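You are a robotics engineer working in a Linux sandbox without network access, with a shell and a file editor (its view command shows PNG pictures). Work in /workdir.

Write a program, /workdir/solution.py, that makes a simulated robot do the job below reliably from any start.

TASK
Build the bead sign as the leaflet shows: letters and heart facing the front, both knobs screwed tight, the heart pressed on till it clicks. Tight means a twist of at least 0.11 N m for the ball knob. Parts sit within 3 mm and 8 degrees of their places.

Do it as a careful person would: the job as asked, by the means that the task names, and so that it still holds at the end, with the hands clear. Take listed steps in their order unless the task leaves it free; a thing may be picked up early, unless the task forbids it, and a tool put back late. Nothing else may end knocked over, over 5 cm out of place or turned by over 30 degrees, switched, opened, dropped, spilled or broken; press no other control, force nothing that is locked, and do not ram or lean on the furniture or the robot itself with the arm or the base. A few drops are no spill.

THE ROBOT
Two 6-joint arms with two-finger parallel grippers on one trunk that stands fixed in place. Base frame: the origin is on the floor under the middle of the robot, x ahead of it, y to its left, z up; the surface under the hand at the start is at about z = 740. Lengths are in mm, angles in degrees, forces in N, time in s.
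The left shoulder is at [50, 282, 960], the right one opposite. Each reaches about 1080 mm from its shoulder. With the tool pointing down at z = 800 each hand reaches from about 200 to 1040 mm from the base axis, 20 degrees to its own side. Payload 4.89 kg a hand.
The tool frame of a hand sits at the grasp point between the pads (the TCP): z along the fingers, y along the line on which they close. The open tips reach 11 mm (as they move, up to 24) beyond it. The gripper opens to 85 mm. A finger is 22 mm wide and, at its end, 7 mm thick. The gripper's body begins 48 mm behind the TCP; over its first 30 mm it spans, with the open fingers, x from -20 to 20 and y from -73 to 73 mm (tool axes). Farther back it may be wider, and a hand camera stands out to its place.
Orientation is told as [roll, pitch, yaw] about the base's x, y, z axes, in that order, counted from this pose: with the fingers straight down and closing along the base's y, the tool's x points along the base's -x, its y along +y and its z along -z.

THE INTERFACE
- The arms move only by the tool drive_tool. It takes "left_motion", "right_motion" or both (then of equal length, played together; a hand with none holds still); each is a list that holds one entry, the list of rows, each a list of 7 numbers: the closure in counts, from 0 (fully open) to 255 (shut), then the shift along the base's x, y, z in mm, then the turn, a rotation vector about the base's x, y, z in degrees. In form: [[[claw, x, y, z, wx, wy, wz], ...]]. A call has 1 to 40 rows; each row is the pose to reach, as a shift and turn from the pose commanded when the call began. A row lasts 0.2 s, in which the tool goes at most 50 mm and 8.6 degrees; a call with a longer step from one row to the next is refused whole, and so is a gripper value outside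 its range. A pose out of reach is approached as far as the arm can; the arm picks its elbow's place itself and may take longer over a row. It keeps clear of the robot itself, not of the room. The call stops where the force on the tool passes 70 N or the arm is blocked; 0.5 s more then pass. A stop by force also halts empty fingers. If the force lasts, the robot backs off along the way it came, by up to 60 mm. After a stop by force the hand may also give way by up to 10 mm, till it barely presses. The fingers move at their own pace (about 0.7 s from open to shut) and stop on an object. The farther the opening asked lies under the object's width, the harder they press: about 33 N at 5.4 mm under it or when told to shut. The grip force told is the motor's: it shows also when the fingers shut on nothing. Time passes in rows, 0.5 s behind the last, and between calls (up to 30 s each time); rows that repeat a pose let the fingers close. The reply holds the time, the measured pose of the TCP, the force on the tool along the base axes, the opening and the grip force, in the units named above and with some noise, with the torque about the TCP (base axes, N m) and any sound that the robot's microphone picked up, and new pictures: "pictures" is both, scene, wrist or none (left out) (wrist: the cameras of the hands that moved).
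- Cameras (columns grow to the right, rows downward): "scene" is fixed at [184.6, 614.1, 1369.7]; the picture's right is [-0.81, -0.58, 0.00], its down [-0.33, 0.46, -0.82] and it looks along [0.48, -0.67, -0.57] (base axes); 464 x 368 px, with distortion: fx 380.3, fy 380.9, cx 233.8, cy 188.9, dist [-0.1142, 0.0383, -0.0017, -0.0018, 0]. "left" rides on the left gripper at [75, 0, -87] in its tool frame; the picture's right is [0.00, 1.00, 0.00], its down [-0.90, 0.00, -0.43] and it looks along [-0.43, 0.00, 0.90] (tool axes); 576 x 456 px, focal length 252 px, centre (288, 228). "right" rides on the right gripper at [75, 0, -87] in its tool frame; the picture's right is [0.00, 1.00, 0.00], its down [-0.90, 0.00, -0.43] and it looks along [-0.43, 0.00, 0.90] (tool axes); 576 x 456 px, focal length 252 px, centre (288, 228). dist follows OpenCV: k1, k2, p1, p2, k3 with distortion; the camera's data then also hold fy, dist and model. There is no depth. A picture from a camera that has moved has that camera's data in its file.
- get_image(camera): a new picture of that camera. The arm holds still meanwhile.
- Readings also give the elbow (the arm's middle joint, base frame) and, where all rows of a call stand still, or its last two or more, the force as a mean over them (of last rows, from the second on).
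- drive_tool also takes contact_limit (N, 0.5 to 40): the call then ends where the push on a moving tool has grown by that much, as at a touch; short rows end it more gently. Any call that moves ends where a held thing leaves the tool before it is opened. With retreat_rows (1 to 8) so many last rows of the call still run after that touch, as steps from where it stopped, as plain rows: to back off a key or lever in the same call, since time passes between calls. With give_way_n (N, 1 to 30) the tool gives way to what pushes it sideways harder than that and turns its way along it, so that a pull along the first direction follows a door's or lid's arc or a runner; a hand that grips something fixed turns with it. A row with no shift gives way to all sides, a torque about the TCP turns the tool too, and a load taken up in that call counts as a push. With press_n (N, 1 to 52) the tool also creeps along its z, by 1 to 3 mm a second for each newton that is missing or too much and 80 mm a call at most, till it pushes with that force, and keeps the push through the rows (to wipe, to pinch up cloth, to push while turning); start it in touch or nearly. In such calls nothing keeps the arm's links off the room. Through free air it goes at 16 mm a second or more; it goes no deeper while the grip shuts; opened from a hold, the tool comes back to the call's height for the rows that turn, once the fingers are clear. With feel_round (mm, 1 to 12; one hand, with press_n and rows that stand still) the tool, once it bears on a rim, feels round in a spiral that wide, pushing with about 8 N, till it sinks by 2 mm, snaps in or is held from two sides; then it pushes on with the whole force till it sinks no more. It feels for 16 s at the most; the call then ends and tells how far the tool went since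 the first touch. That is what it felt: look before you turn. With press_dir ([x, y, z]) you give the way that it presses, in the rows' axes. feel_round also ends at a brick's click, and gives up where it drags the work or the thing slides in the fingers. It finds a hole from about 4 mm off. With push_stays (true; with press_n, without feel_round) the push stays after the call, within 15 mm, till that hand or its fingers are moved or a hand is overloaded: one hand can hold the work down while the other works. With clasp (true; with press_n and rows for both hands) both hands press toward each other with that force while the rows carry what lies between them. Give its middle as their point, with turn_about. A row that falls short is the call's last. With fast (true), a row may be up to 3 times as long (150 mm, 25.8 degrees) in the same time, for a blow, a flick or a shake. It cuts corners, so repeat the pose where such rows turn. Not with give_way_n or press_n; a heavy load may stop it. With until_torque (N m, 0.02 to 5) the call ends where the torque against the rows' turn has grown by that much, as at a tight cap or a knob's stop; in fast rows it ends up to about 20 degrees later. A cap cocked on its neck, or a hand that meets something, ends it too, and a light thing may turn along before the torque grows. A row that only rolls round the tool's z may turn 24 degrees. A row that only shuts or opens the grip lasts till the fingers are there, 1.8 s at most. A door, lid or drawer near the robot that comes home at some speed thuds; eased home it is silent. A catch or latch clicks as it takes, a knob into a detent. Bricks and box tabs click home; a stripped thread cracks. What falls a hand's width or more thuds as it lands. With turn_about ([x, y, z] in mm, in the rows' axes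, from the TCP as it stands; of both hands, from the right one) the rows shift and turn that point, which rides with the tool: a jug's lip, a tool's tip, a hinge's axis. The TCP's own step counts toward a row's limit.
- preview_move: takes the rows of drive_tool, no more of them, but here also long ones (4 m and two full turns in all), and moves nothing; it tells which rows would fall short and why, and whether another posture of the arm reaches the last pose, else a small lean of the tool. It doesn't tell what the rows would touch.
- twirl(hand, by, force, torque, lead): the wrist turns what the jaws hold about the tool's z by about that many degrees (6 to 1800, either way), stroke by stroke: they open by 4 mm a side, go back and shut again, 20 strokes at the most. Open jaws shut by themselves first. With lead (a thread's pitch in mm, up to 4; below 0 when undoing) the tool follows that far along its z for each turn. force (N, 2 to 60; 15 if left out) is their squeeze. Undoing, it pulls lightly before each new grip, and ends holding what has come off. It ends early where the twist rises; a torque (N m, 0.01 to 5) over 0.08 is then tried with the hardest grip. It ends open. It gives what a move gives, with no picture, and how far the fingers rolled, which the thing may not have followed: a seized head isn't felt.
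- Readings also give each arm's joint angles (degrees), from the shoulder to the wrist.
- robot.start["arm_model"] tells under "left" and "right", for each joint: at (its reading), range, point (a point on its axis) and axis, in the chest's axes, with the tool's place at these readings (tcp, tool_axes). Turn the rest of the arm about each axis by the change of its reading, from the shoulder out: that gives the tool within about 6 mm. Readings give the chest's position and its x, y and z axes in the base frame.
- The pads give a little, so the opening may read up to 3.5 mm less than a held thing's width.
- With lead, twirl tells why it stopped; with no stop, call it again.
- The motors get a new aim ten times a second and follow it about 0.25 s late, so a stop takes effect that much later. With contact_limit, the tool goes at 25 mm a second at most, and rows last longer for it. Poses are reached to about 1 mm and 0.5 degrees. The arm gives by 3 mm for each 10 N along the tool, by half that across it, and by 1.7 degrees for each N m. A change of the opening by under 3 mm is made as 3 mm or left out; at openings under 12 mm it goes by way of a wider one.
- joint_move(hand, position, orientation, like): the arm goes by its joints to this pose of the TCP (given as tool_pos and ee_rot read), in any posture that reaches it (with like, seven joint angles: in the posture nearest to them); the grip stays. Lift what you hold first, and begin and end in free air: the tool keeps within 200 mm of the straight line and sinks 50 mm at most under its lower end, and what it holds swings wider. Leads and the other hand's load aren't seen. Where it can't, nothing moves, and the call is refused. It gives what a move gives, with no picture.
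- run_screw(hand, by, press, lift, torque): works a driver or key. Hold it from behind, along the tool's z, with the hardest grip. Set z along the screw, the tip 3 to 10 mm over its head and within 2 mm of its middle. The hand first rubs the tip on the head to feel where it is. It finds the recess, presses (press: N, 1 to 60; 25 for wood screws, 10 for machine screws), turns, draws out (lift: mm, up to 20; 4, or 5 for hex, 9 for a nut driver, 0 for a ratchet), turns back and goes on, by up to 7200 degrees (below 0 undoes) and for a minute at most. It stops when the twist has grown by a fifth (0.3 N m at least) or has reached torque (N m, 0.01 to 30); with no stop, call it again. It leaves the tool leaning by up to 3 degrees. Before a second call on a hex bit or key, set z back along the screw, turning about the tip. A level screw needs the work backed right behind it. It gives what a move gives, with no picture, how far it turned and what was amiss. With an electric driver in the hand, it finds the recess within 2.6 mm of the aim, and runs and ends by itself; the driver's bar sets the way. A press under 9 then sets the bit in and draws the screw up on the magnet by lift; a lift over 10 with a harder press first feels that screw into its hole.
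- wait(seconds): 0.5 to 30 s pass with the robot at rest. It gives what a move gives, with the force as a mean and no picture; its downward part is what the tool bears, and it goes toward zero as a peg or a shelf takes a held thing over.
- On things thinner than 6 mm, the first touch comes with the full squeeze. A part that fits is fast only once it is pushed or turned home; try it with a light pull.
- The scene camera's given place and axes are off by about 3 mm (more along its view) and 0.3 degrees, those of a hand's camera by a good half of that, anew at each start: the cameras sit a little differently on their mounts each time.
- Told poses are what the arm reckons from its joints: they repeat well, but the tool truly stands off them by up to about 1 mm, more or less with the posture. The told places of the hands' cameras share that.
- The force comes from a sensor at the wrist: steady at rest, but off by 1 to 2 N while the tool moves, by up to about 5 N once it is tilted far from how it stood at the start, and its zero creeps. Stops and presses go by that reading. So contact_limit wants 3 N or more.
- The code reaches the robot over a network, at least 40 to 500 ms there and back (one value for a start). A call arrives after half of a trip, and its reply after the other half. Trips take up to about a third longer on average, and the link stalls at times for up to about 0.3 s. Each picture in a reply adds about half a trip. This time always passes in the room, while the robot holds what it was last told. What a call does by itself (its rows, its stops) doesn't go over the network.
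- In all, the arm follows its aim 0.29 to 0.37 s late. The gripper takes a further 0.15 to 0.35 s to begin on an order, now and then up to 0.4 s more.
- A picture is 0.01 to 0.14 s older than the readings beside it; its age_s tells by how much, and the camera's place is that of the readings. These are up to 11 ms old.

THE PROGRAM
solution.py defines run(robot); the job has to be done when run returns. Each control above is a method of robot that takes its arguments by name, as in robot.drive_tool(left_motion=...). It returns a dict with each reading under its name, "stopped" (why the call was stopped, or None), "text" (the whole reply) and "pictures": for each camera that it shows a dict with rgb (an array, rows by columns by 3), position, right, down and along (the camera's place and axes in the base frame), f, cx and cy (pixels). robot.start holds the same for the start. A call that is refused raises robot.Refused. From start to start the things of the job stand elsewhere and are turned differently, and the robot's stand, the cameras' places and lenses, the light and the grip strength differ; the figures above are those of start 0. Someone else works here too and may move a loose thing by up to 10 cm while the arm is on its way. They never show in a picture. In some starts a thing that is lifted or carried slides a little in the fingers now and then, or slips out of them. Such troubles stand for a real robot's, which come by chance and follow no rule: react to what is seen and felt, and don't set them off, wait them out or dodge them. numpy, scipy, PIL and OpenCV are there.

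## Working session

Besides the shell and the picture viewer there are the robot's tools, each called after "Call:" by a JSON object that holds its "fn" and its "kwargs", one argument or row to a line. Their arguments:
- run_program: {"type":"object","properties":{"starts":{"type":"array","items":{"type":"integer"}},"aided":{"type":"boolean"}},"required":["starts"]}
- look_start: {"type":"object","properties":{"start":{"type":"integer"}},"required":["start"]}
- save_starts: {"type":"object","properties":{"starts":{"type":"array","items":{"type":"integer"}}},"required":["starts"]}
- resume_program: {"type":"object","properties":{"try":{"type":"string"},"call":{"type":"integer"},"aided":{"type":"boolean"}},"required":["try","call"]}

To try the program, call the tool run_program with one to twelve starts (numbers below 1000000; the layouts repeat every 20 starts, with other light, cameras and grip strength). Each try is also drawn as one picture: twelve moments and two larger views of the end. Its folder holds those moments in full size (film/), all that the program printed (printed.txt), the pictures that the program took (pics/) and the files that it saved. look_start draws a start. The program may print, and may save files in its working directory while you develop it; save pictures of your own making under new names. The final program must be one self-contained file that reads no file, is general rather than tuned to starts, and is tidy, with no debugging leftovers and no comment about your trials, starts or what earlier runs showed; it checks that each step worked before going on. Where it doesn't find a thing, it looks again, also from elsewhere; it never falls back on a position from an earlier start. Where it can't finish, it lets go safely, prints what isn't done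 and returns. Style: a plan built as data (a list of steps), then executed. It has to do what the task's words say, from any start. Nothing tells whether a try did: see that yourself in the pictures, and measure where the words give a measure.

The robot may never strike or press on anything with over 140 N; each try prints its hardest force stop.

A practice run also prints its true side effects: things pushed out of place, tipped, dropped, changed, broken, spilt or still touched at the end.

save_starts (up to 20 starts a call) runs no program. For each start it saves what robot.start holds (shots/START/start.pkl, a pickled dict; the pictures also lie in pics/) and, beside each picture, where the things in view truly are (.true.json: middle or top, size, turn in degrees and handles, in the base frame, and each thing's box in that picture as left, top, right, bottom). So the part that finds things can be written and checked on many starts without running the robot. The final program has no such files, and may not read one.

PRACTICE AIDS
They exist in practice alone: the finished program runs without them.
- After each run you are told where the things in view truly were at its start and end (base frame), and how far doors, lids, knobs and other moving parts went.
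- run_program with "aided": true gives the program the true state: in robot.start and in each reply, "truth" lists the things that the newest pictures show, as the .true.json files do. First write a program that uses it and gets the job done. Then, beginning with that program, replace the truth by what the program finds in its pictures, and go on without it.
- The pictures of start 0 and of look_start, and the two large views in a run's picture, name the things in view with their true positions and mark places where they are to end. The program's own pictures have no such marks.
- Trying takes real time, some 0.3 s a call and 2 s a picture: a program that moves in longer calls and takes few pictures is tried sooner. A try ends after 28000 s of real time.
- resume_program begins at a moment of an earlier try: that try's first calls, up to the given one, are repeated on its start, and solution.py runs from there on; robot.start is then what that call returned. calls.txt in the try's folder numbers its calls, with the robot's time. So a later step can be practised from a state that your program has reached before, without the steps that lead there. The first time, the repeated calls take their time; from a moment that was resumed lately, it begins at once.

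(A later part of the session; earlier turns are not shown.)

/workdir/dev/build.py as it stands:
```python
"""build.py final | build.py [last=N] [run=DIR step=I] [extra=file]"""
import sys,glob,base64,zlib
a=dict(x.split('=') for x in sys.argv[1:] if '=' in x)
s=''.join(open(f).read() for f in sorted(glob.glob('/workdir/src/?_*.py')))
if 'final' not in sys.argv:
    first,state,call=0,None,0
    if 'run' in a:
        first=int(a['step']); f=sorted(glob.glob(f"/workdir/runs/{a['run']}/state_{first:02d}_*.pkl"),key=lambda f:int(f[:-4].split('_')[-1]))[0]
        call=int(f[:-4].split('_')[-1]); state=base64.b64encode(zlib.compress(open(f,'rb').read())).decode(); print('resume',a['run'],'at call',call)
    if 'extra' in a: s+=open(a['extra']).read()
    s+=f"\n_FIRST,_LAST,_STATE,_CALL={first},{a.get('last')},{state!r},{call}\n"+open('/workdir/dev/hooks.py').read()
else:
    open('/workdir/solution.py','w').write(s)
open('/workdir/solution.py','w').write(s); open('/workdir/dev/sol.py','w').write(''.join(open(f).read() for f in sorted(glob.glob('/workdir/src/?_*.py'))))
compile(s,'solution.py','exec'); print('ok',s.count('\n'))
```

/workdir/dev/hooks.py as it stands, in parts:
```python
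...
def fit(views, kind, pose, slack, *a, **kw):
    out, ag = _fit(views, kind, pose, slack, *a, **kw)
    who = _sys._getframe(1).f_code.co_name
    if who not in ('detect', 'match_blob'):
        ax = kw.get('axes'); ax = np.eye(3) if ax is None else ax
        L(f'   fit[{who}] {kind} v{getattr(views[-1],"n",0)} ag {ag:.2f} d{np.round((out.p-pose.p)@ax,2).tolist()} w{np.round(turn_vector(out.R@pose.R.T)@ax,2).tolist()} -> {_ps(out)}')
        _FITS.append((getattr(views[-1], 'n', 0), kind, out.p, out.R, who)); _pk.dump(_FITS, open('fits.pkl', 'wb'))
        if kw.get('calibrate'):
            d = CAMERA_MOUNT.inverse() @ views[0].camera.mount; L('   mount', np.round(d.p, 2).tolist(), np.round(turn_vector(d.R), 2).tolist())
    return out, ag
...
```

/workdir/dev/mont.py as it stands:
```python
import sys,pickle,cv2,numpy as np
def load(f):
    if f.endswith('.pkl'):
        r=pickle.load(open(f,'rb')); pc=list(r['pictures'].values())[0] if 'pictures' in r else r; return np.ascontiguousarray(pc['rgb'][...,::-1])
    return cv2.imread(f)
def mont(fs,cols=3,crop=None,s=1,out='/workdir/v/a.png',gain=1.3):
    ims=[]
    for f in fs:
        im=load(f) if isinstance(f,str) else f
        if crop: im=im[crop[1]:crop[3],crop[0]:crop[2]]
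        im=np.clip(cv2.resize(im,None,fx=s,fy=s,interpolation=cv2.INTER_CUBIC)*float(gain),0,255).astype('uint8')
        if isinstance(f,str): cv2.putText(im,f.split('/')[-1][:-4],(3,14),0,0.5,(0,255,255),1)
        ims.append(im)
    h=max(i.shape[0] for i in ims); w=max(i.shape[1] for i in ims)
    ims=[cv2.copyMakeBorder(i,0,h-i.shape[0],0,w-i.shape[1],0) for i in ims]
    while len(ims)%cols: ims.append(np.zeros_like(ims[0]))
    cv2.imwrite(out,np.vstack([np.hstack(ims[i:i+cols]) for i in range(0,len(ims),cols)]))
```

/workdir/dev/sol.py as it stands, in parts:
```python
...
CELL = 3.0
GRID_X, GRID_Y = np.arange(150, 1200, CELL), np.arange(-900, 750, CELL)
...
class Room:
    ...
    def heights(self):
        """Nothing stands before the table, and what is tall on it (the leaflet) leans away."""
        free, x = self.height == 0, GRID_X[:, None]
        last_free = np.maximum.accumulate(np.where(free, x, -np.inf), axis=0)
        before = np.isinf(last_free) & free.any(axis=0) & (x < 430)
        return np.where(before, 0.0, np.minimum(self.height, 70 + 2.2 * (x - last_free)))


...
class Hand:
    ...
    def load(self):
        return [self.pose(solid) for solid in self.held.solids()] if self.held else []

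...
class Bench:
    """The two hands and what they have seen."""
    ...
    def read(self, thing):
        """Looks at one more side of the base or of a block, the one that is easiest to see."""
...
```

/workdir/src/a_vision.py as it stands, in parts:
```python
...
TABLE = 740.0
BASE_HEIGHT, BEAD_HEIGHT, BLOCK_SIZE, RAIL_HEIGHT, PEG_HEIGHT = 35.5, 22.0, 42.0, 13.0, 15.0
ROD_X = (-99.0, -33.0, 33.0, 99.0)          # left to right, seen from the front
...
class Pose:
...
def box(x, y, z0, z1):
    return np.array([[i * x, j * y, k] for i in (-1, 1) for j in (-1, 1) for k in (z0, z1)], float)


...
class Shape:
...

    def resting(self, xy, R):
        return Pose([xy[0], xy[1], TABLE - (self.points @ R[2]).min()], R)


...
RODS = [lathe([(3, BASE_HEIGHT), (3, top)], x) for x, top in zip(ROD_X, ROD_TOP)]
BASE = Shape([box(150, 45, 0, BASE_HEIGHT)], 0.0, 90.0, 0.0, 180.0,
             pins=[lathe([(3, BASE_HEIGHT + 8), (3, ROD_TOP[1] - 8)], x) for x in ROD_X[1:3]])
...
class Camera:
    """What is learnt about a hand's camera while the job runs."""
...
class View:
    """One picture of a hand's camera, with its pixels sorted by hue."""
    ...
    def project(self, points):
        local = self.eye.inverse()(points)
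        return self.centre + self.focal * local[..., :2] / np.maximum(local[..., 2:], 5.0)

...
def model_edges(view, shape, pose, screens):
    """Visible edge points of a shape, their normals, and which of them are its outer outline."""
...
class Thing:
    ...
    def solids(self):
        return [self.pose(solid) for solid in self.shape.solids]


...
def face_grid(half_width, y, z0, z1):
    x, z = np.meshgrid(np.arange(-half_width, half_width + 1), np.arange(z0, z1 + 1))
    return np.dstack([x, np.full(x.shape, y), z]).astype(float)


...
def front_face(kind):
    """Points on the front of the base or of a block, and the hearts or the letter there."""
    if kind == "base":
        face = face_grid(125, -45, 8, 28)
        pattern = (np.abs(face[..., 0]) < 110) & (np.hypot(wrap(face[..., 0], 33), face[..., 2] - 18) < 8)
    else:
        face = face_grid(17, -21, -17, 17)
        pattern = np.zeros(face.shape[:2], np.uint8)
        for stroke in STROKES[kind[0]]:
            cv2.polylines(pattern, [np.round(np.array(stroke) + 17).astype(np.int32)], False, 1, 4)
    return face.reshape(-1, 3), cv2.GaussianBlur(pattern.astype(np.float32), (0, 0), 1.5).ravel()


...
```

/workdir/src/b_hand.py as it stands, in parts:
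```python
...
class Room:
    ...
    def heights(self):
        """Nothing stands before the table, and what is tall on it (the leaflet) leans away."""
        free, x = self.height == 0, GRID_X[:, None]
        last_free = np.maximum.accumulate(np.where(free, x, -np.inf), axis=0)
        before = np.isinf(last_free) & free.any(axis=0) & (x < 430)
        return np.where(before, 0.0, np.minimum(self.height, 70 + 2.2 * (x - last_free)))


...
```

```bash
cd /workdir; cut -c1-260 runs/008_start0/log.txt | grep -v "drive . n2 {'pictures" | grep -v '^   view' | tail -n +1 | awk 'NR<20 || /fit|mount|like|==|choose|line_up|contact|look|!!/' | cut -c1-230
```

```text
== step 0 survey () call 0 t0
   #1 t4 drive l n14  p[ 340.   340.  1059.3] r[ 0.  -0.1  0. ] F[-0.1 -0.2 -0.5] Tz0.000 w85.0 
   #2 t5 drive r n5  p[ 539.5 -260.  1059.9] r[-0.1  9.8  0. ] F[ 0.2 -0.5 -0.4] Tz-0.010 w85.0 
  look rail heart red red L pink pink beige beige knob knob white white /13
   #4 t10 drive r n9  p[ 759.5 -259.7 1060. ] r[-0.1 10.   0. ] F[-0.4 -0.3 -0.1] Tz0.000 w85.0 
   fit[recheck] heart v2 ag 1.00 d[0.87, -1.06, -0.04] w[-0.0, -0.0, 0.01] -> [763.3 157.  747.9] r[-180.    81.5   75.1]
   fit[recheck] L block v2 ag 1.00 d[1.67, -0.93, -0.1] w[0.0, 0.0, 0.3] -> [516.   51.2 760.8] r[-0.  -0.  78.7]
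  look rail heart red red L pink beige beige knob knob white white O /14
   #6 t14 drive r n7  p[ 760.4  -60.8 1060.1] r[-0.1  9.9  0. ] F[-0.1 -0.2 -0.6] Tz0.010 w85.0 
   fit[recheck] L block v3 ag 1.00 d[0.35, 2.29, -0.05] w[0.0, -0.0, -0.25] -> [516.3  53.5 760.8] r[-0.  -0.  78.5]
  look rail heart red red L pink beige beige knob knob white white O E /15
   #8 t19 drive r n7  p[ 579.5  -40.1 1059.8] r[0.  9.9 0. ] F[ 0.3 -0.5 -0.3] Tz-0.010 w85.0 
   fit[recheck] knob v4 ag 1.00 d[-1.64, 0.08, 0.0] w[0.0, 0.0, 0.86] -> [ 772.6 -190.3  753. ] r[-0.  -0.  -0.6]
  look rail red red L pink pink beige knob white white O V /16
   #10 t24 drive r n13  p[ 340.1 -339.5 1060.4] r[0.1 0.3 0. ] F[ 0.2 -0.1  0. ] Tz-0.010 w85.0 
   #11 t27 drive l n10  p[ 559.7  199.8 1059.2] r[-0.1 10.2 -0.1] F[-0.3 -0.3 -0.1] Tz0.010 w85.0 
   fit[recheck] rail v5 ag 1.00 d[-3.95, -3.91, 0.19] w[-0.0, 0.0, -0.15] -> [ 516.6 -178.6  746.2] r[-0.  -0.  88.3]
   fit[recheck] red bead v5 ag 1.00 d[-3.47, -5.51, 0.0] w[-0.0, 0.0, 0.2] -> [ 572.3 -260.8  751. ] r[ 0.   0.  -0.7]
   fit[recheck] knob v5 ag 1.00 d[-2.23, -5.59, 0.01] w[-0.0, -0.0, -1.06] -> [ 803.7 -332.5  753. ] r[-0.  -0.  -1.5]
   fit[recheck] E block v5 ag 0.88 d[-1.12, 1.3, -0.02] w[-0.0, -0.0, -0.07] -> [831.4 255.8 760.9] r[-0.   0.  47.6]
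   like L block 90 sq0.29 0.84
   like E block 180 sq0.36 0.82
  look rail heart red red L+ beige knob knob white E+ V /16
   fit[recheck] rail v6 ag 1.00 d[-1.11, -0.03, 0.09] w[-0.0, -0.0, 0.04] -> [ 515.5 -178.6  746.3] r[-0.   0.  88.3]
   fit[recheck] L block v6 ag 0.89 d[-0.47, -0.57, -0.08] w[-0.0, -0.0, 0.48] -> [510.7  53.4 760.9] r[  0.   -0.  168.8]
  look rail heart red L+ knob O E+ V /16
== step 1 calibrate ('left',) call 14 t31
   fit[recheck] rail v7 ag 1.00 d[0.92, 4.24, 0.03] w[0.0, -0.0, 0.08] -> [ 516.4 -174.4  746.3] r[-0.   0.  88.4]
   fit[recheck] heart v7 ag 0.66 d[1.06, 3.91, -0.12] w[-0.0, -0.0, 0.63] -> [761.8 163.2 747.9] r[180.   81.5  75.6]
  look rail heart red red L+ pink beige beige knob knob white white O V /16
   fit[recheck] beige bead v8 ag 0.84 d[-0.64, -1.26, -0.04] w[-0.0, -0.0, -1.0] -> [ 766.3 -271.7  750.9] r[-0.   0.   0.9]
   fit[recheck] white bead v8 ag 0.00 d[0.0, 0.0, 0.0] w[0.0, 0.0, 0.0] -> [ 646.4 -248.   751. ] r[ 0.  -0.   0.3]
  look rail red red L+ pink pink beige beige knob knob O /16
   fit[recheck] L block v9 ag 0.97 d[-0.61, -0.57, -0.02] w[0.0, -0.0, 0.28] -> [510.   55.6 760.9] r[ -0.   -0.  168.6]
   fit[recheck] pink bead v9 ag 0.71 d[0.07, -0.9, -0.02] w[-0.0, -0.0, -0.79] -> [ 574.5 -318.7  750.9] r[-0.  -0.   1.1]
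   fit[recheck] E block v9 ag 0.92 d[-1.84, 1.46, -0.0] w[-0.0, -0.0, 0.67] -> [828.9 256.5 761. ] r[   0.    -0.  -131.9]
  look rail heart red red L+ pink pink beige knob knob white white O E+ /16
   fit[recheck] rail v10 ag 0.75 d[-1.5, -0.62, 0.71] w[-0.01, 0.0, 0.01] -> [ 513.6 -176.6  747.7] r[ 0.   0.  88.3]
   fit[recheck] L block v10 ag 1.00 d[0.49, -1.46, -0.05] w[-0.0, -0.0, 0.04] -> [510.5  54.1 760.8] r[  0.   -0.  168.6]
   fit[recheck] beige bead v10 ag 1.00 d[0.48, -5.1, 0.0] w[0.0, -0.0, 0.17] -> [ 644.5 -395.2  751. ] r[ 0. -0. -0.]
   fit[recheck] knob v10 ag 1.00 d[0.52, -0.97, -0.0] w[0.0, 0.0, 1.3] -> [ 770.4 -192.8  753. ] r[0.  0.  3.2]
   fit[recheck] E block v10 ag 0.91 d[0.64, -0.7, -0.07] w[0.0, 0.0, 0.17] -> [829.5 255.8 760.9] r[  -0.    -0.  -131.8]
  look rail heart red red L+ pink beige beige knob knob white white O E+ /16
   fit[recheck] rail v11 ag 0.94 d[3.92, -0.36, -0.07] w[-0.0, 0.0, 0.05] -> [ 517.5 -177.   747.6] r[ 0.   0.  88.4]
   fit[recheck] knob v11 ag 1.00 d[0.71, 0.22, 0.04] w[-0.0, -0.0, -6.96] -> [ 803.8 -331.6  753.1] r[-0.  -0.  -5.7]
   fit[recheck] white bead v11 ag 0.97 d[1.07, 0.1, -0.01] w[-0.0, -0.0, 2.86] -> [ 646.5 -250.6  751. ] r[-0.  -0.   2.4]
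   fit[recheck] E block v11 ag 0.93 d[2.29, 0.15, -0.02] w[-0.0, -0.0, -0.35] -> [831.8 256.  760.9] r[  -0.    -0.  -132.1]
   fit[recheck] V block v11 ag 0.96 d[1.05, -3.46, -0.02] w[-0.0, -0.0, 0.18] -> [527.9 234.8 761. ] r[-0.  -0.  49.7]
  look rail heart red L+ beige knob knob white O E+ V /16
   fit[recheck] rail v12 ag 1.00 d[0.53, 0.83, -0.25] w[0.0, -0.0, 0.05] -> [ 518.1 -176.2  747.4] r[ 0.   0.  88.4]
   fit[recheck] red bead v12 ag 1.00 d[1.88, 0.91, -0.01] w[0.0, 0.0, 2.75] -> [ 573.4 -258.2  751. ] r[0.  0.  4.3]
   fit[recheck] L block v12 ag 1.00 d[-0.17, 0.97, -0.05] w[0.0, -0.0, -0.01] -> [512.   54.6 760.9] r[ -0.    0.  168.9]
   fit[recheck] knob v12 ag 1.00 d[0.17, 0.9, 0.0] w[0.0, -0.0, -1.72] -> [ 772.2 -192.5  753. ] r[ 0.  -0.  -3.1]
   fit[recheck] V block v12 ag 0.96 d[-0.06, 1.64, -0.01] w[-0.0, -0.0, -0.23] -> [527.9 236.4 761. ] r[-0.  -0.  49.5]
  look rail red red L+ knob O V /16
   fit[calibrate] base v12 ag 0.93 d[-2.46, 1.07, 0.05] w[-0.01, 0.0, 0.03] -> [659.4 -60.3 739.4] r[ 0.  0. 90.]
   mount [0.02, -0.02, 2.52] [0.06, 0.16, -0.0]
== step 2 calibrate ('right',) call 27 t65
   fit[recheck] white bead v13 ag 0.00 d[0.0, 0.0, 0.0] w[0.0, 0.0, 0.0] -> [ 646.5 -250.6  751. ] r[-0.  -0.   2.4]
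  look rail red red L+ pink pink beige beige knob knob white O /16
   fit[recheck] rail v14 ag 1.00 d[2.35, -0.67, -0.66] w[0.01, -0.0, -0.02] -> [ 519.1 -177.7  745.7] r[-0.  -0.  88.4]
   fit[recheck] L block v14 ag 0.96 d[2.13, -0.33, -0.15] w[-0.0, 0.0, 0.14] -> [514.1  51.9 760.8] r[  0.   -0.  168.4]
  look rail red L+ beige beige knob knob white white O /16
   fit[recheck] L block v15 ag 1.00 d[1.71, 1.74, -0.08] w[0.0, -0.0, 0.02] -> [515.8  53.6 760.7] r[  0.   -0.  168.5]
   fit[recheck] knob v15 ag 1.00 d[2.2, 1.89, 0.0] w[0.0, -0.0, -0.87] -> [ 805.7 -327.5  753. ] r[ 0. -0. -1.]
   fit[recheck] E block v15 ag 0.97 d[0.85, -1.05, -0.05] w[-0.0, -0.0, 0.0] -> [832.6 254.9 760.8] r[   0.    -0.  -132.1]
   fit[recheck] V block v15 ag 1.00 d[2.95, -3.17, -0.06] w[0.0, -0.0, 0.94] -> [530.8 233.2 760.9] r[-0.  -0.  50.4]
  look rail heart red red L+ pink pink beige beige knob knob white white O E+ V /16
   fit[recheck] rail v16 ag 1.00 d[0.52, 1.49, -0.29] w[-0.0, 0.0, 0.07] -> [ 521.1 -173.5  746.2] r[ 0.   0.  88.5]
   fit[recheck] knob v16 ag 1.00 d[-1.98, 3.38, -0.03] w[-0.0, -0.0, 2.2] -> [ 803.7 -324.2  753. ] r[ 0.  -0.   1.3]
   fit[recheck] white bead v16 ag 0.88 d[-0.7, 2.62, -0.1] w[-0.0, -0.0, -5.87] -> [ 649.  -245.   750.9] r[-0.  -0.  -3.4]
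   fit[recheck] E block v16 ag 0.88 d[0.01, 2.6, -0.01] w[0.0, 0.0, -0.06] -> [832.7 257.5 760.8] r[   0.    -0.  -132.2]
  look rail heart red L+ beige knob knob white O E+ V /16
   fit[recheck] E block v17 ag 0.89 d[-3.16, 0.44, -0.01] w[-0.0, -0.0, 0.56] -> [829.5 258.  760.8] r[   0.    -0.  -131.6]
  look rail red red L+ knob white O E+ V /16
   fit[recheck] pink bead v18 ag 0.73 d[-4.03, 2.57, -0.01] w[0.0, -0.0, 0.85] -> [ 489.8 -366.9  750.9] r[-0.  -0.   2.5]
   fit[recheck] knob v18 ag 1.00 d[-1.67, -0.68, -0.02] w[-0.0, -0.0, -5.08] -> [ 769.1 -188.2  753. ] r[-0.  -0.  -3.6]
  look rail heart red red L+ pink pink knob white white O /16
   fit[calibrate] base v18 ag 0.94 d[0.65, 0.77, -0.04] w[-0.0, -0.01, -0.01] -> [660.  -59.5 739.3] r[ 0.  0. 90.]
   mount [0.77, -1.5, -2.05] [0.18, -0.06, 0.0]
== step 3 read_base () call 42 t104
   fit[recheck] rail v19 ag 0.99 d[0.62, -3.01, -0.39] w[0.0, 0.0, -0.1] -> [ 516.9 -175.8  745.3] r[ 0.  -0.  88.4]
   fit[recheck] L block v19 ag 0.97 d[2.21, -1.5, -0.11] w[-0.0, 0.0, -0.23] -> [513.8  54.  760.8] r[ -0.   -0.  168.1]
   fit[recheck] pink bead v19 ag 0.84 d[1.44, -2.62, -0.02] w[-0.0, -0.0, 0.42] -> [ 491.2 -369.5  750.9] r[-0.  -0.   2.9]
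   fit[recheck] O block v19 ag 1.00 d[2.42, -2.05, -0.24] w[0.0, 0.0, -0.02] -> [781.7 -72.1 760.6] r[ 0.  -0.  31.4]
   fit[recheck] V block v19 ag 0.98 d[0.65, -3.91, -0.14] w[0.0, -0.0, -0.17] -> [528.7 233.5 760.8] r[-0.  -0.  49.7]
  look rail red L+ pink pink knob white O V /16
   fit[recheck] red bead v20 ag 0.78 d[0.16, -2.13, -0.06] w[0.0, -0.0, 1.17] -> [ 568.6 -181.4  750.9] r[ 0.  -0.   2.4]
   fit[recheck] beige bead v20 ag 0.71 d[-5.41, -2.05, 0.02] w[0.0, 0.0, 2.84] -> [ 763.  -269.1  750.9] r[-0.  -0.   2.8]
   fit[recheck] knob v20 ag 1.00 d[-2.87, -0.49, 0.1] w[0.0, -0.0, 0.72] -> [ 768.7 -190.7  753.1] r[0.  0.  4.2]
   fit[recheck] white bead v20 ag 0.69 d[-1.42, -0.32, -0.15] w[-0.0, -0.0, -6.64] -> [ 645.6 -247.7  750.8] r[ 0.  -0.  -3.1]
   fit[recheck] O block v20 ag 0.94 d[-1.42, -0.19, -0.09] w[0.0, 0.0, 0.63] -> [780.3 -72.3 760.6] r[ 0. -0. 32.]
   fit[recheck] E block v20 ag 0.60 d[-1.54, -5.39, -0.03] w[-0.0, 0.0, -2.46] -> [827.9 252.6 760.8] r[   0.    -0.  -134.1]
   like base 180 sq0.36 0.86
  look red L+ beige knob white O E+ /16
== step 4 thread (Seat(kind='red bead', x=-99.0, z=35.5, tip=147.0, yaw=0.0),) call 50 t133
  choose red bead [ 568.6 -181.4  750.9] r[ 0.  -0.   2.4] cost 124.9 left pick [ 568.6 -181.4  766.5] r[0.  0.  2.4] direct True
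  look rail red red pink beige /16
  choose red bead [ 567.9 -182.   750.8] r[-0.   0.   3.8] cost 124.6 left pick [ 567.9 -182.   766.5] r[0.  0.  3.8] direct True
   #55 t150 drive l n15 {'contact_limit': 7} p[ 567.9 -182.1  767. ] r[-0.1  0.1  3.8] F[-0.7  0.1 -0.6] Tz0.020 w43.3 
   fit[sight_load] red bead v22 ag 0.84 d[-0.93, 0.16, 2.58] w[0.07, 0.41, -0.0] -> [660.6  37.8 919.6] r[  0.1   0.2 -89.7]
   fit[sight_base] base v22 ag 0.97 d[-0.09, -0.84, 0.24] w[-0.01, 0.0, -0.01] -> [659.9 -60.4 739.6] r[ -0.  -0. -90.]
  line_up [659.8  39.8 804.2] r[  0.1  -0.4 -90.1] held [-0.9  0.2 18.2] r[179.9  -0.4 180. ]
   #61 t163 drive l n9 {'contact_limit': 4} p[659.7  39.7 907.4] r[  0.1  -0.2 -90.2] F[ 0.3 -0.2 -0.6] Tz0.020 w26.9 
   #62 t167 drive l n16 {'contact_limit': 6} p[660.   39.7 843.9] r[  0.1  -0.2 -90.2] F[ 0.   0.1 -0.5] Tz0.020 w26.9 
   fit[recheck] rail v23 ag 1.00 d[0.57, -0.41, -0.03] w[-0.0, -0.0, -0.12] -> [ 517.1 -175.9  745.6] r[ 0.  -0.  88.4]
   fit[recheck] heart v23 ag 0.91 d[1.72, -0.27, -0.12] w[0.0, 0.0, -0.2] -> [760.2 160.1 747.8] r[-180.    81.5   74.6]
   fit[recheck] pink bead v23 ag 0.78 d[-0.47, 0.34, -0.0] w[0.0, 0.0, 1.24] -> [ 574.8 -315.2  750.9] r[0.  0.  1.1]
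   fit[recheck] white bead v23 ag 0.00 d[0.0, 0.0, 0.0] w[0.0, 0.0, 0.0] -> [ 682.6 -327.7  750.9] r[ 0.  -0.   5.4]
   fit[recheck] white bead v23 ag 1.00 d[1.0, -0.4, -0.01] w[0.0, -0.0, -0.57] -> [ 646.6 -248.1  750.8] r[ 0.  -0.  -3.6]
   fit[recheck] O block v23 ag 1.00 d[1.36, 0.72, -0.07] w[-0.0, -0.0, -0.38] -> [781.7 -71.6 760.5] r[ 0.  -0.  31.6]
  look rail heart L+ pink white O /15
   fit[sight_base] base v23 ag 0.92 d[-0.37, 0.27, 0.54] w[0.03, -0.0, 0.04] -> [659.5 -60.1 740.5] r[  0.   0. -90.]
   fit[check_seated] red bead v23 ag 0.78 d[0.29, 0.15, 0.41] w[-0.03, 0.01, -0.62] -> [659.8  39.  787.5] r[ -0.    0.  -90.6]
== step 5 thread (Seat(kind='beige bead', x=-33.0, z=35.5, tip=136.0, yaw=0.0),) call 65 t171
  choose beige bead [ 763.  -269.1  750.9] r[-0.  -0.   2.8] cost 162.1 right pick [ 763.  -269.1  766.6] r[0.  0.  2.8] direct True
   fit[recheck] beige bead v24 ag 0.84 d[1.95, -0.59, -0.18] w[-0.0, -0.0, 0.89] -> [ 645.5 -389.   750.8] r[-0.  -0.  -1.1]
   fit[recheck] white bead v24 ag 0.75 d[-0.1, -0.81, -0.15] w[-0.0, -0.0, -2.06] -> [ 646.5 -248.9  750.6] r[ 0.  -0.  -5.7]
   fit[recheck] O block v24 ag 0.99 d[-0.32, -1.89, -0.48] w[-0.0, -0.0, -0.24] -> [781.3 -73.4 760. ] r[-0.  -0.  31.4]
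  look beige beige knob white white O /15
  choose beige bead [ 766.  -271.1  750.9] r[ 0.   0.  -0.9] cost 155.0 right pick [ 766.  -271.1  766.5] r[ 0.   0.  -0.9] direct True
   #71 t197 drive r n16 {'contact_limit': 7} p[ 766.3 -271.3  767.2] r[-0.1  0.1 -0.8] F[ 0.2 -0.5  0.2] Tz0.010 w43.3 
   fit[sight_load] beige bead v25 ag 0.79 d[-0.27, 0.11, 2.45] w[-0.08, 0.26, -0.01] -> [659.5 -26.7 920.6] r[ -0.4  -0.  -90. ]
   fit[sight_base] base v25 ag 0.93 d[0.43, 1.06, -0.33] w[0.1, -0.02, -0.1] -> [660.  -59.  739.7] r[  0.    0.1 -90.1]
  line_up [660.1 -26.7 804.3] r[-0.1 -0.3 89.9] held [-0.3  0.1 18.1] r[179.9   0.3  -0. ]
   #77 t210 drive r n9 {'contact_limit': 4} p[660.2 -26.7 897.1] r[-0.4 -0.1 89.9] F[ 0.  -0.1  0.4] Tz0.010 w26.9 
   #78 t214 drive r n16 {'contact_limit': 6} p[660.2 -26.7 833. ] r[-0.1 -0.6 89.9] F[ 0.1 -0.5  0.5] Tz0.020 w26.9 
   fit[recheck] rail v26 ag 1.00 d[0.97, 0.68, -0.16] w[-0.0, -0.0, 0.07] -> [ 518.  -175.2  745.4] r[ 0.  -0.  88.4]
  look rail L+ O /14
   fit[sight_base] base v26 ag 0.97 d[0.17, -0.56, -0.9] w[-0.09, -0.11, -0.0] -> [660.1 -59.6 739.1] r[  0.1  -0.1 -90.1]
   fit[check_seated] beige bead v26 ag 0.85 d[-0.59, -0.06, 1.31] w[0.0, 0.0, -1.41] -> [659.5 -26.6 786.9] r[  0.1  -0.1 -91.5]
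```

View /workdir/runs/008_start0/film.png

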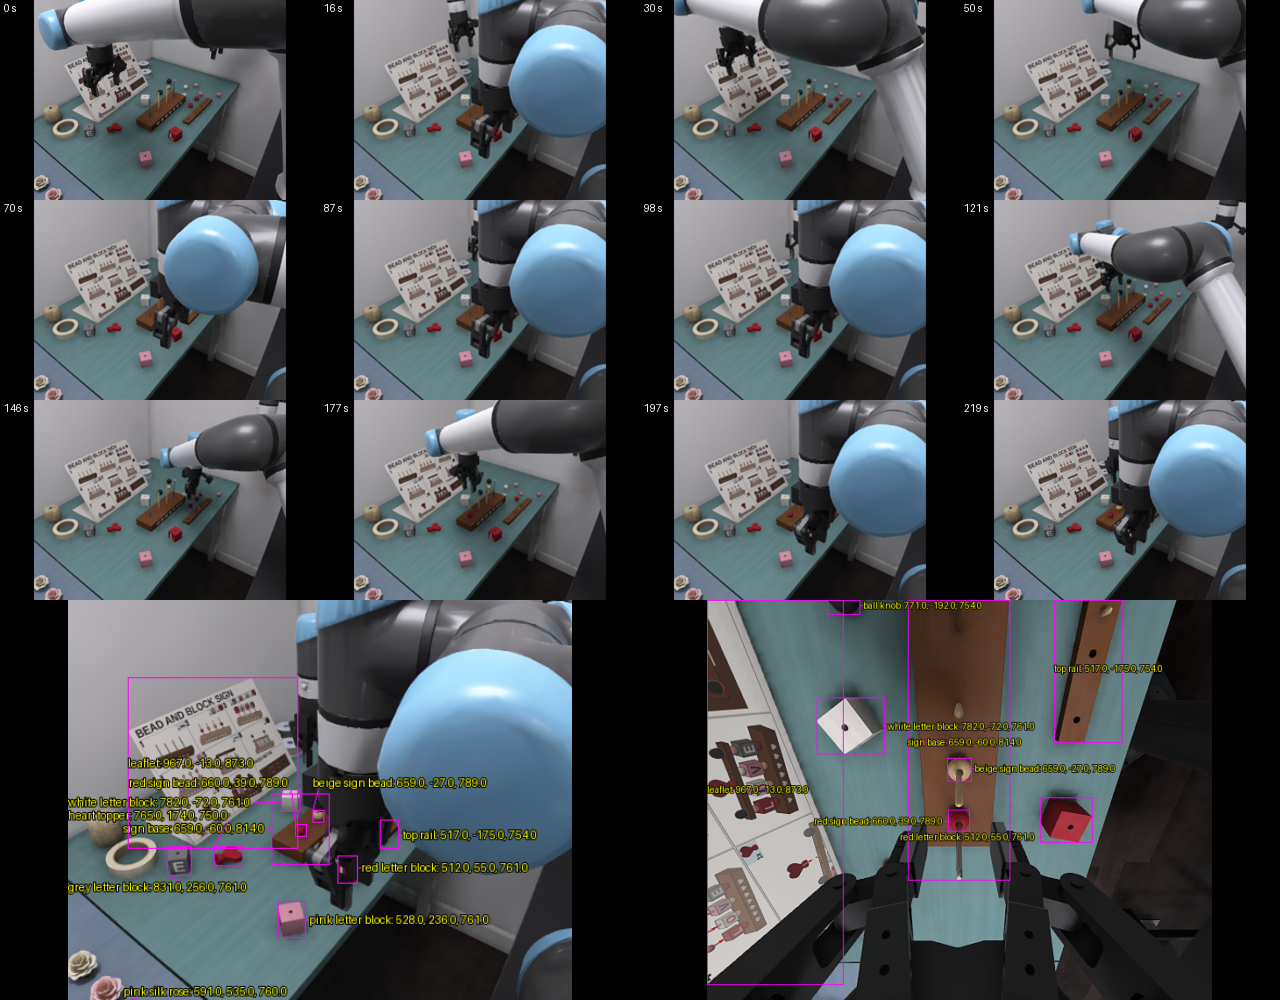

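```bash
cd /workdir; sed -i "s/if who not in ('detect', 'match_blob'):/if who not in ('detect', 'match_blob', 'recheck'):/" dev/hooks.py
python3 - <<'E'
s=open('/workdir/src/a_vision.py').read()
s=s.replace("PEG_HEIGHT = 35.5, 22.0","PEG_HEIGHT = 38.0, 22.0").replace("box(150, 45, 0, BASE_HEIGHT)], 0.0","box(150, 45, 2, BASE_HEIGHT)], 0.0")
s=s.replace("face_grid(125, -45, 8, 28)","face_grid(125, -45, 10, 30)").replace("face[..., 2] - 18) < 8","face[..., 2] - 20) < 8")
s=s.replace("""    def resting(self, xy, R):
        return Pose([xy[0], xy[1], TABLE - (self.points @ R[2]).min()], R)""","""    def resting(self, xy, R):
        height = self.foot if R[2, 2] > 0.99 else -(self.points @ R[2]).min()
        return Pose([xy[0], xy[1], TABLE + height], R)""")
open('/workdir/src/a_vision.py','w').write(s)
E
python3 dev/build.py; cat > dev/off.py <<'E'
import sys,pickle,glob,json; sys.path[:0]=['/workdir/dev']
from sol import *
from mont import mont
np.set_printoptions(precision=2,suppress=True,linewidth=170)
def V(run,n,mount=None):
    d=pickle.load(open(f'/workdir/runs/{run}/v{n:03d}.pkl','rb'))
    v=View(d['pic'],d['tcp'],d['w'],Camera(mount or Pose(*d['mount']),d['hue'])); v.truth=d['truth']; v.side=d['side']; return v
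class FakeRobot:
    start=pickle.load(open('/workdir/shots/0/start.pkl','rb'))
def B(run,step):
    d=pickle.load(open(sorted(glob.glob(f'/workdir/runs/{run}/state_{step:02d}_*.pkl'))[0],'rb')); b=Bench(FakeRobot())
    T=lambda t: t and Thing(t[0],Pose(*t[1]),t[2],read=t[3])
    for s,(m,hue,op,aim,held) in d['hands'].items():
        h=b.hands[s]; h.camera.mount=Pose(*m); h.camera.table_hue=hue; h.opening=op; h.aim=Pose(*aim); h.held=T(held)
    b.room.height=d['room'].astype(float); b.base=T(d['base']); b.loose=[T(t) for t in d['loose']]; b.built=[T(t) for t in d['built']]
    return b
def draw(v,things,s=1.5):
    im=cv2.resize(v.rgb[...,::-1].astype('u1'),None,fx=s,fy=s,interpolation=cv2.INTER_CUBIC)
    for t in things:
        P,n,o=model_edges(v,t.shape,t.pose,None)
        for u in v.project(P): cv2.circle(im,tuple(np.round((u+.5)*s-.5).astype(int)),0,(0,255,255),-1)
    return im
def show(run,ns,s=1,crop=None,cols=3,fits=True,gain=1.2):
    F=pickle.load(open(f'/workdir/runs/{run}/fits.pkl','rb')) if fits else []; ims=[]
    for n in ns:
        im=draw(V(run,n),[Thing(k,Pose(p,R)) for m,k,p,R,w in F if m==n],s)
        if crop: im=np.ascontiguousarray(im[int(crop[1]*s):int(crop[3]*s),int(crop[0]*s):int(crop[2]*s)])
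        cv2.putText(im,str(n),(3,14),0,.5,(0,255,255)); ims.append(im)
    mont(ims,min(cols,len(ims)),gain=gain)
def hmap(b):
    h=np.clip(b.room.heights(),0,300); im=cv2.applyColorMap((h*255/300).astype('u1'),cv2.COLORMAP_JET)
    for s in b.solids(): cv2.polylines(im,[cv2.convexHull(np.round((s[:,1::-1]-(GRID_Y[0],GRID_X[0]))/CELL).astype('i4'))],True,(255,255,255))
    return np.ascontiguousarray(im[::-1,::-1])
E
python3 - <<'E'
import sys; sys.path.insert(0,'/workdir/dev')
from off import *
b=B('008_start0',4); mont([hmap(b)],1,s=1.5,gain=1)
E
```

```text
ok 1301
```

View /workdir/v/a.png

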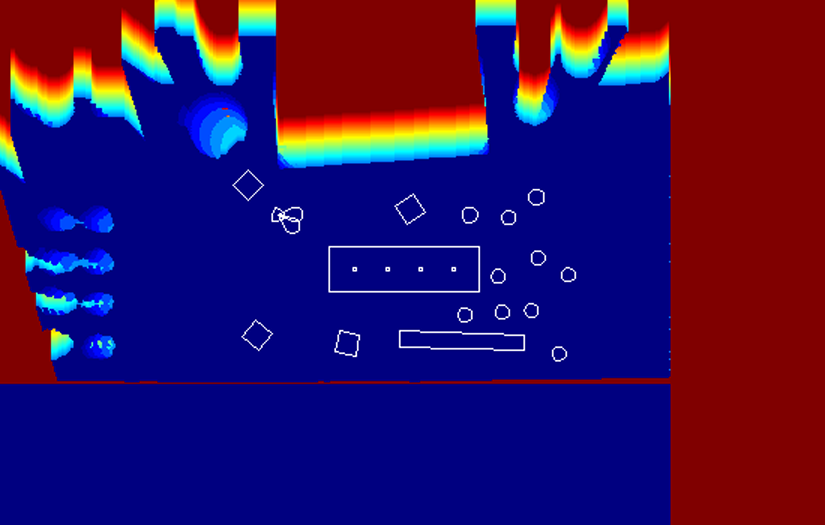

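```bash
cd /workdir; sed -i 's/(x < 430)/(x < 550)/' src/b_hand.py; python3 dev/build.py last=17; cat > dev/lg.sh <<'E'
#!/bin/bash
# lg.sh RUN [pattern] : filtered log
grep -E "${2:-fit|mount|like|==|choose|line_up|contact|!!|twirl|Error|File}" /workdir/runs/$1/log.txt | cut -c1-${3:-190}
E
chmod +x dev/lg.sh
```

```text
ok 1301
```

Call:
{"fn": "run_program", "kwargs": {
  "starts": [0],
  "aided": true
}}

```text
start 0: the program ran to its end; ended at 279 s after 131 calls; force stops 0; side effects: ls low0 is still touched; picture: runs/009_start0/film.png
truly, at the start (base frame, mm): sign base middle [659.0, -60.0, 814.0], turned -90.0 degrees; red sign bead middle [572.0, -257.0, 751.0], turned -72.0 degrees; beige sign bead middle [644.0, -390.0, 751.0], turned -125.0 degrees; beige sign bead middle [766.0, -271.0, 751.0], turned -108.0 degrees; red sign bead middle [568.0, -182.0, 751.0], turned -107.0 degrees; pink sign bead middle [488.0, -371.0, 751.0], turned -81.0 degrees; white sign bead middle [645.0, -248.0, 751.0], turned -95.0 degrees; white sign bead middle [683.0, -332.0, 751.0], turned -73.0 degrees; pink sign bead middle [575.0, -316.0, 751.0], turned -127.0 degrees; red letter block middle [512.0, 55.0, 761.0], turned 169.0 degrees; white letter block middle [782.0, -72.0, 761.0], turned 121.0 degrees; pink letter block middle [528.0, 236.0, 761.0], turned 140.0 degrees; grey letter block middle [831.0, 256.0, 761.0], turned -133.0 degrees; top rail middle [517.0, -175.0, 754.0], turned 88.0 degrees; ball knob middle [771.0, -192.0, 754.0], turned -107.0 degrees; ball knob middle [803.0, -330.0, 754.0], turned -159.0 degrees
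truly, at the end (base frame, mm): sign base middle [659.0, -60.0, 814.0], turned -90.0 degrees; red sign bead middle [661.0, -155.0, 918.0], turned 17.0 degrees; beige sign bead middle [660.0, -93.0, 789.0], turned -10.0 degrees; beige sign bead middle [659.0, -27.0, 789.0], turned -17.0 degrees; red sign bead middle [660.0, 39.0, 789.0], turned -17.0 degrees; white sign bead middle [645.0, -248.0, 751.0], turned -95.0 degrees; pink sign bead middle [575.0, -316.0, 751.0], turned -127.0 degrees; red letter block middle [512.0, 55.0, 761.0], turned 169.0 degrees; white letter block middle [782.0, -72.0, 761.0], turned 121.0 degrees; pink letter block middle [528.0, 236.0, 761.0], turned 140.0 degrees; grey letter block middle [831.0, 256.0, 761.0], turned -133.0 degrees; top rail middle [517.0, -175.0, 754.0], turned 88.0 degrees; ball knob middle [771.0, -192.0, 754.0], turned -107.0 degrees; heart topper middle [765.0, 174.0, 750.0], turned -15.0 degrees; leaflet middle [967.0, -13.0, 873.0], turned -86.0 degrees; ribbon spool middle [986.0, -320.0, 756.0], turned -10.0 degrees
n.py", line 1298, in run
    _run(_Proxy(robot))
    ~~~~^^^^^^^^^^^^^^^
  File "solution.py", line 1206, in run
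    action(bench, *arguments)
    ~~~~~~^^^^^^^^^^^^^^^^^^^
  File "solution.py", line 1284, in g
    return action(b, *a)
  File "solution.py", line 1135, in thread
    tool = self.engage(hand, self.line_up(hand, step), step.entry, 8)
  File "solution.py", line 1123, in engage
    raise Setback(f"the {hand.held.kind} would not go on")
<run_path>.Setback: the red bead would not go on

calls 131 clock 279.0 cpu 9 setbacks ['#131 the red bead would not go on']
```

```bash
cd /workdir; dev/lg.sh 009_start0 | sed -n 1,75p | grep -v "limit': 7"; python3 - <<'E'
import sys; sys.path.insert(0,'/workdir/dev')
from off import *
F=pickle.load(open('/workdir/runs/009_start0/fits.pkl','rb'))
ns=[m for m,k,p,R,w in F if w=='sight_load']
show('009_start0',ns,s=2,crop=(168,100,408,380),cols=4)
E
```

```text
== step 0 survey () call 0 t0
   like L block 90 sq0.29 0.84
   like E block 180 sq0.36 0.81
== step 1 calibrate ('left',) call 14 t29
   fit[calibrate] base v12 ag 0.94 d[-2.78, 2.06, 0.01] w[-0.01, 0.01, -0.08] -> [659.5 -60.2 739. ] r[ 0.   0.  89.9]
   mount [0.01, 1.52, 0.84] [0.15, 0.16, 0.09]
== step 2 calibrate ('right',) call 27 t62
   fit[calibrate] base v18 ag 0.94 d[0.57, 0.79, -0.08] w[0.01, -0.01, 0.14] -> [660.  -59.4 739. ] r[ 0.  0. 90.]
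   mount [0.88, -0.41, -3.98] [0.22, -0.07, -0.07]
== step 3 read_base () call 42 t100
   like base 180 sq0.54 0.77
== step 4 thread (Seat(kind='red bead', x=-99.0, z=38.0, tip=147.0, yaw=0.0),) call 45 t109
  choose red bead [ 569.7 -182.4  750.8] r[ 0.   0.  -1.8] cost 0.6 right pick [ 569.7 -182.4  766.5] r[ 0.   0.  -1.8] direct True
  choose red bead [ 569.1 -181.4  750.9] r[-0.  -0.   3.9] cost 0.3 right pick [ 569.1 -181.4  766.5] r[0.  0.  3.9] direct True
   fit[sight_load] red bead v21 ag 0.92 d[-1.13, 0.25, 1.19] w[0.04, 0.27, -0.01] -> [660.3  40.5 920.7] r[  0.3  -0.4 -90.2]
   fit[sight_base] base v21 ag 0.98 d[0.4, -0.08, -0.78] w[-0.12, -0.07, -0.04] -> [660.4 -59.5 738.2] r[  0.1  -0.1 -90. ]
  line_up [660.6  38.7 803.8] r[ 0.  -0.3 90. ] held [-1.1  0.3 16.8] r[-180.     0.3   -0. ]
   #56 t133 drive r n9 {'contact_limit': 4} p[660.6  39.  905.1] r[ 0.  -0.3 90.2] F[ 0.  -0.2  0.5] Tz0.020 w26.9 
   #57 t137 drive r n16 {'contact_limit': 6} p[660.3  39.1 844.2] r[ 0.  -0.3 90. ] F[-1.1  0.5  0.1] Tz0.010 w26.9 
   fit[sight_base] base v22 ag 0.98 d[-0.32, -0.23, -1.36] w[-0.12, -0.08, 0.01] -> [660.1 -59.8 738.6] r[  0.1  -0.1 -90. ]
   fit[check_seated] red bead v22 ag 0.85 d[0.07, 0.19, 0.62] w[0.03, 0.0, 1.63] -> [660.2  39.5 788.1] r[  0.1  -0.1 -88.4]
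== step 5 thread (Seat(kind='beige bead', x=-33.0, z=38.0, tip=136.0, yaw=0.0),) call 60 t142
  choose beige bead [ 768.1 -271.   751. ] r[-0.   0.  -2.1] cost 1.0 right pick [ 768.1 -271.   766.7] r[ 0.   0.  -2.1] direct True
  choose beige bead [ 853.4 -268.6  751. ] r[-0.   0.  -3.5] cost 0.4 right pick [ 853.4 -268.6  766.6] r[ 0.   0.  -3.5] direct True
  choose beige bead [ 853.  -268.8  750.9] r[-0.   0.   3.6] cost 0.4 right pick [ 853.  -268.8  766.6] r[0.  0.  3.6] direct True
   fit[sight_load] beige bead v25 ag 0.82 d[0.0, 0.23, 0.28] w[-0.07, 0.41, -0.0] -> [659.8 -26.5 923. ] r[  0.   -0.3 -89.9]
   fit[sight_base] base v25 ag 0.97 d[-0.08, 0.81, -0.37] w[0.09, -0.05, -0.05] -> [660.  -58.9 739.6] r[  0.1   0.1 -90.1]
  line_up [660.1 -26.3 804.6] r[-0.1 -0.4 89.9] held [ 0.   0.2 15.9] r[179.9   0.4  -0. ]
   #74 t173 drive r n9 {'contact_limit': 4} p[660.2 -26.4 894.2] r[-0.3 -0.4 90.1] F[ 0.2 -0.4  0.1] Tz0.030 w26.9 
   #75 t177 drive r n16 {'contact_limit': 6} p[660.5 -25.9 833.2] r[-0.3 -0.4 90.1] F[0.3 0.  0.2] Tz0.010 w26.9 
   fit[sight_base] base v26 ag 0.92 d[-0.05, -0.83, -1.11] w[-0.05, -0.06, 0.04] -> [660.  -59.8 738.9] r[  0.1  -0.1 -90. ]
   fit[check_seated] beige bead v26 ag 0.88 d[-0.55, 0.03, 1.62] w[-0.01, -0.03, -1.29] -> [659.4 -26.7 789.5] r[  0.1  -0.1 -91.3]
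== step 6 thread (Seat(kind='beige bead', x=33.0, z=38.0, tip=136.0, yaw=0.0),) call 78 t181
  choose beige bead [ 645.3 -390.4  750.7] r[0.  0.  0.3] cost 1.1 right pick [ 645.3 -390.4  766.4] r[  0.    0.  -14.7] direct True
  choose beige bead [ 645.  -389.7  751. ] r[-0.   0.  -1.9] cost 0.4 right pick [ 645.  -389.7  766.6] r[  0.    0.  -16.9] direct True
   fit[sight_load] beige bead v28 ag 0.72 d[-0.27, 0.18, -0.11] w[0.02, 0.14, -0.0] -> [660.1 -92.9 923.1] r[  0.   -0.4 -90. ]
   fit[sight_base] base v28 ag 0.93 d[0.11, -0.16, -1.38] w[-0.04, -0.15, -0.06] -> [660.1 -59.9 738.6] r[  0.1  -0.  -90.1]
  line_up [659.9 -93.1 803.2] r[ 0.  -0.1 89.9] held [-0.3  0.2 15.5] r[-180.     0.1   -0. ]
   #91 t210 drive r n9 {'contact_limit': 4} p[660.1 -93.  893.4] r[ 0.1 -0.3 89.9] F[ 0.1 -0.3  0.4] Tz0.010 w26.9 
   #92 t214 drive r n16 {'contact_limit': 6} p[660.3 -93.1 832.5] r[ 0.1 -0.3 89.9] F[ 0.3 -0.5  0.5] Tz0.010 w26.9 
   fit[sight_base] base v29 ag 0.92 d[-0.06, 0.19, -1.11] w[-0.14, -0.12, 0.07] -> [660.  -59.7 738.9] r[  0.1  -0.1 -90. ]
   fit[check_seated] beige bead v29 ag 0.85 d[0.48, -0.18, 0.69] w[-0.01, -0.01, -1.35] -> [660.4 -92.8 788.7] r[  0.1  -0.1 -91.4]
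== step 7 thread (Seat(kind='red bead', x=99.0, z=38.0, tip=147.0, yaw=0.0),) call 95 t219
  choose red bead [ 572.3 -256.9  750.9] r[-0.   0.   0.7] cost 1.0 right pick [ 572.3 -256.9  766.5] r[0.  0.  0.7] direct True
  choose red bead [ 573.  -256.8  750.8] r[0.  0.  1.3] cost 0.4 right pick [ 573.  -256.8  766.5] r[0.  0.  1.3] direct True
   fit[sight_load] red bead v31 ag 0.87 d[-0.99, 0.23, 0.95] w[-0.04, 0.35, -0.01] -> [ 659.7 -157.6  921.9] r[  0.4  -0.3 -90. ]
   fit[sight_base] base v31 ag 0.94 d[-0.23, 4.67, -3.46] w[-0.61, -0.11, 0.0] -> [659.8 -55.1 736.5] r[  0.1  -0.6 -90. ]
  line_up [ 659.7 -153.5  803.2] r[-0.  -0.4 90. ] held [-1.   0.2 16.6] r[180.    0.4  -0. ]
   #106 t244 drive r n9 {'contact_limit': 4} p[ 659.8 -153.3  914. ] r[-0.2 -0.5 90. ] F[0.1 0.1 1.1] Tz0.020 w26.9 stopped in row 6 (right hand): the force on the tool changed by as much as
   #108 t247 drive r n9 {'contact_limit': 4} p[ 660.8 -152.7  913.8] r[ 0.2 -0.2 90. ] F[ 0.  -0.5  1. ] Tz0.010 w26.9 stopped in row 6 (right hand): the force on the tool changed by as much
   #110 t250 drive r n9 {'contact_limit': 4} p[ 659.7 -152.8  913.7] r[-0.2 -0.5 90. ] F[-0.1 -0.2  0.9] Tz0.010 w26.9 stopped in row 5 (right hand): the force on the tool changed by as much
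   #112 t253 drive r n9 {'contact_limit': 4} p[ 659.1 -153.   913.9] r[ 0.2 -0.2 90. ] F[ 0.  -0.2  0.8] Tz0.020 w26.5 stopped in row 6 (right hand): the force on the tool changed by as much
   #114 t255 drive r n9 {'contact_limit': 4} p[ 658.3 -153.8  914. ] r[-0.2 -0.5 90. ] F[ 0.  -0.7  1.2] Tz0.010 w26.5 stopped in row 5 (right hand): the force on the tool changed by as much
   #116 t258 drive r n9 {'contact_limit': 4} p[ 659.1 -155.3  913.8] r[-0.2 -0.5 90. ] F[ 0.1 -0.2  1.2] Tz0.000 w26.5 stopped in row 6 (right hand): the force on the tool changed by as much
   #118 t261 drive r n9 {'contact_limit': 4} p[ 661.  -153.8  913.7] r[ 0.2 -0.3 90. ] F[ 0.4 -0.1  0.4] Tz0.010 w26.5 stopped in row 6 (right hand): the force on the tool changed by as much
   #120 t264 drive r n9 {'contact_limit': 4} p[ 661.4 -151.4  913.9] r[-0.1  0.1 90. ] F[ 0.5 -0.5  0.4] Tz0.010 w26.5 stopped in row 6 (right hand): the force on the tool changed by as much
   #122 t267 drive r n9 {'contact_limit': 4} p[ 659.2 -151.7  913.7] r[-0.2 -0.6 90. ] F[ 0.1 -0.2  0.8] Tz0.010 w26.5 stopped in row 5 (right hand): the force on the tool changed by as much
   #124 t269 drive r n9 {'contact_limit': 4} p[ 657.6 -152.8  913.6] r[ 0.2 -0.3 90. ] F[ 0.2 -0.3  1.1] Tz0.000 w26.5 stopped in row 6 (right hand): the force on the tool changed by as much
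   #126 t272 drive r n9 {'contact_limit': 4} p[ 657.6 -155.1  913.8] r[-0.2 -0.6 90. ] F[ 0.6 -0.1  0.8] Tz0.010 w26.5 stopped in row 6 (right hand): the force on the tool changed by as much
   #128 t275 drive r n9 {'contact_limit': 4} p[ 660.6 -155.6  913.4] r[ 0.   0.2 90. ] F[ 0.1 -0.5  0.6] Tz0.010 w26.5 stopped in row 5 (right hand): the force on the tool changed by as much
   #130 t278 drive r n9 {'contact_limit': 4} p[ 662.4 -154.4  913.7] r[-0.2 -0.5 90. ] F[ 0.1 -0.1  0.2] Tz0.020 w26.5 stopped in row 6 (right hand): the force on the tool changed by as much
!! SETBACK the red bead would not go on
  File "solution.py", line 1298, in run
  File "solution.py", line 1206, in run
  File "solution.py", line 1284, in g
  File "solution.py", line 1135, in thread
    tool = self.engage(hand, self.line_up(hand, step), step.entry, 8)
  File "solution.py", line 1123, in engage
```

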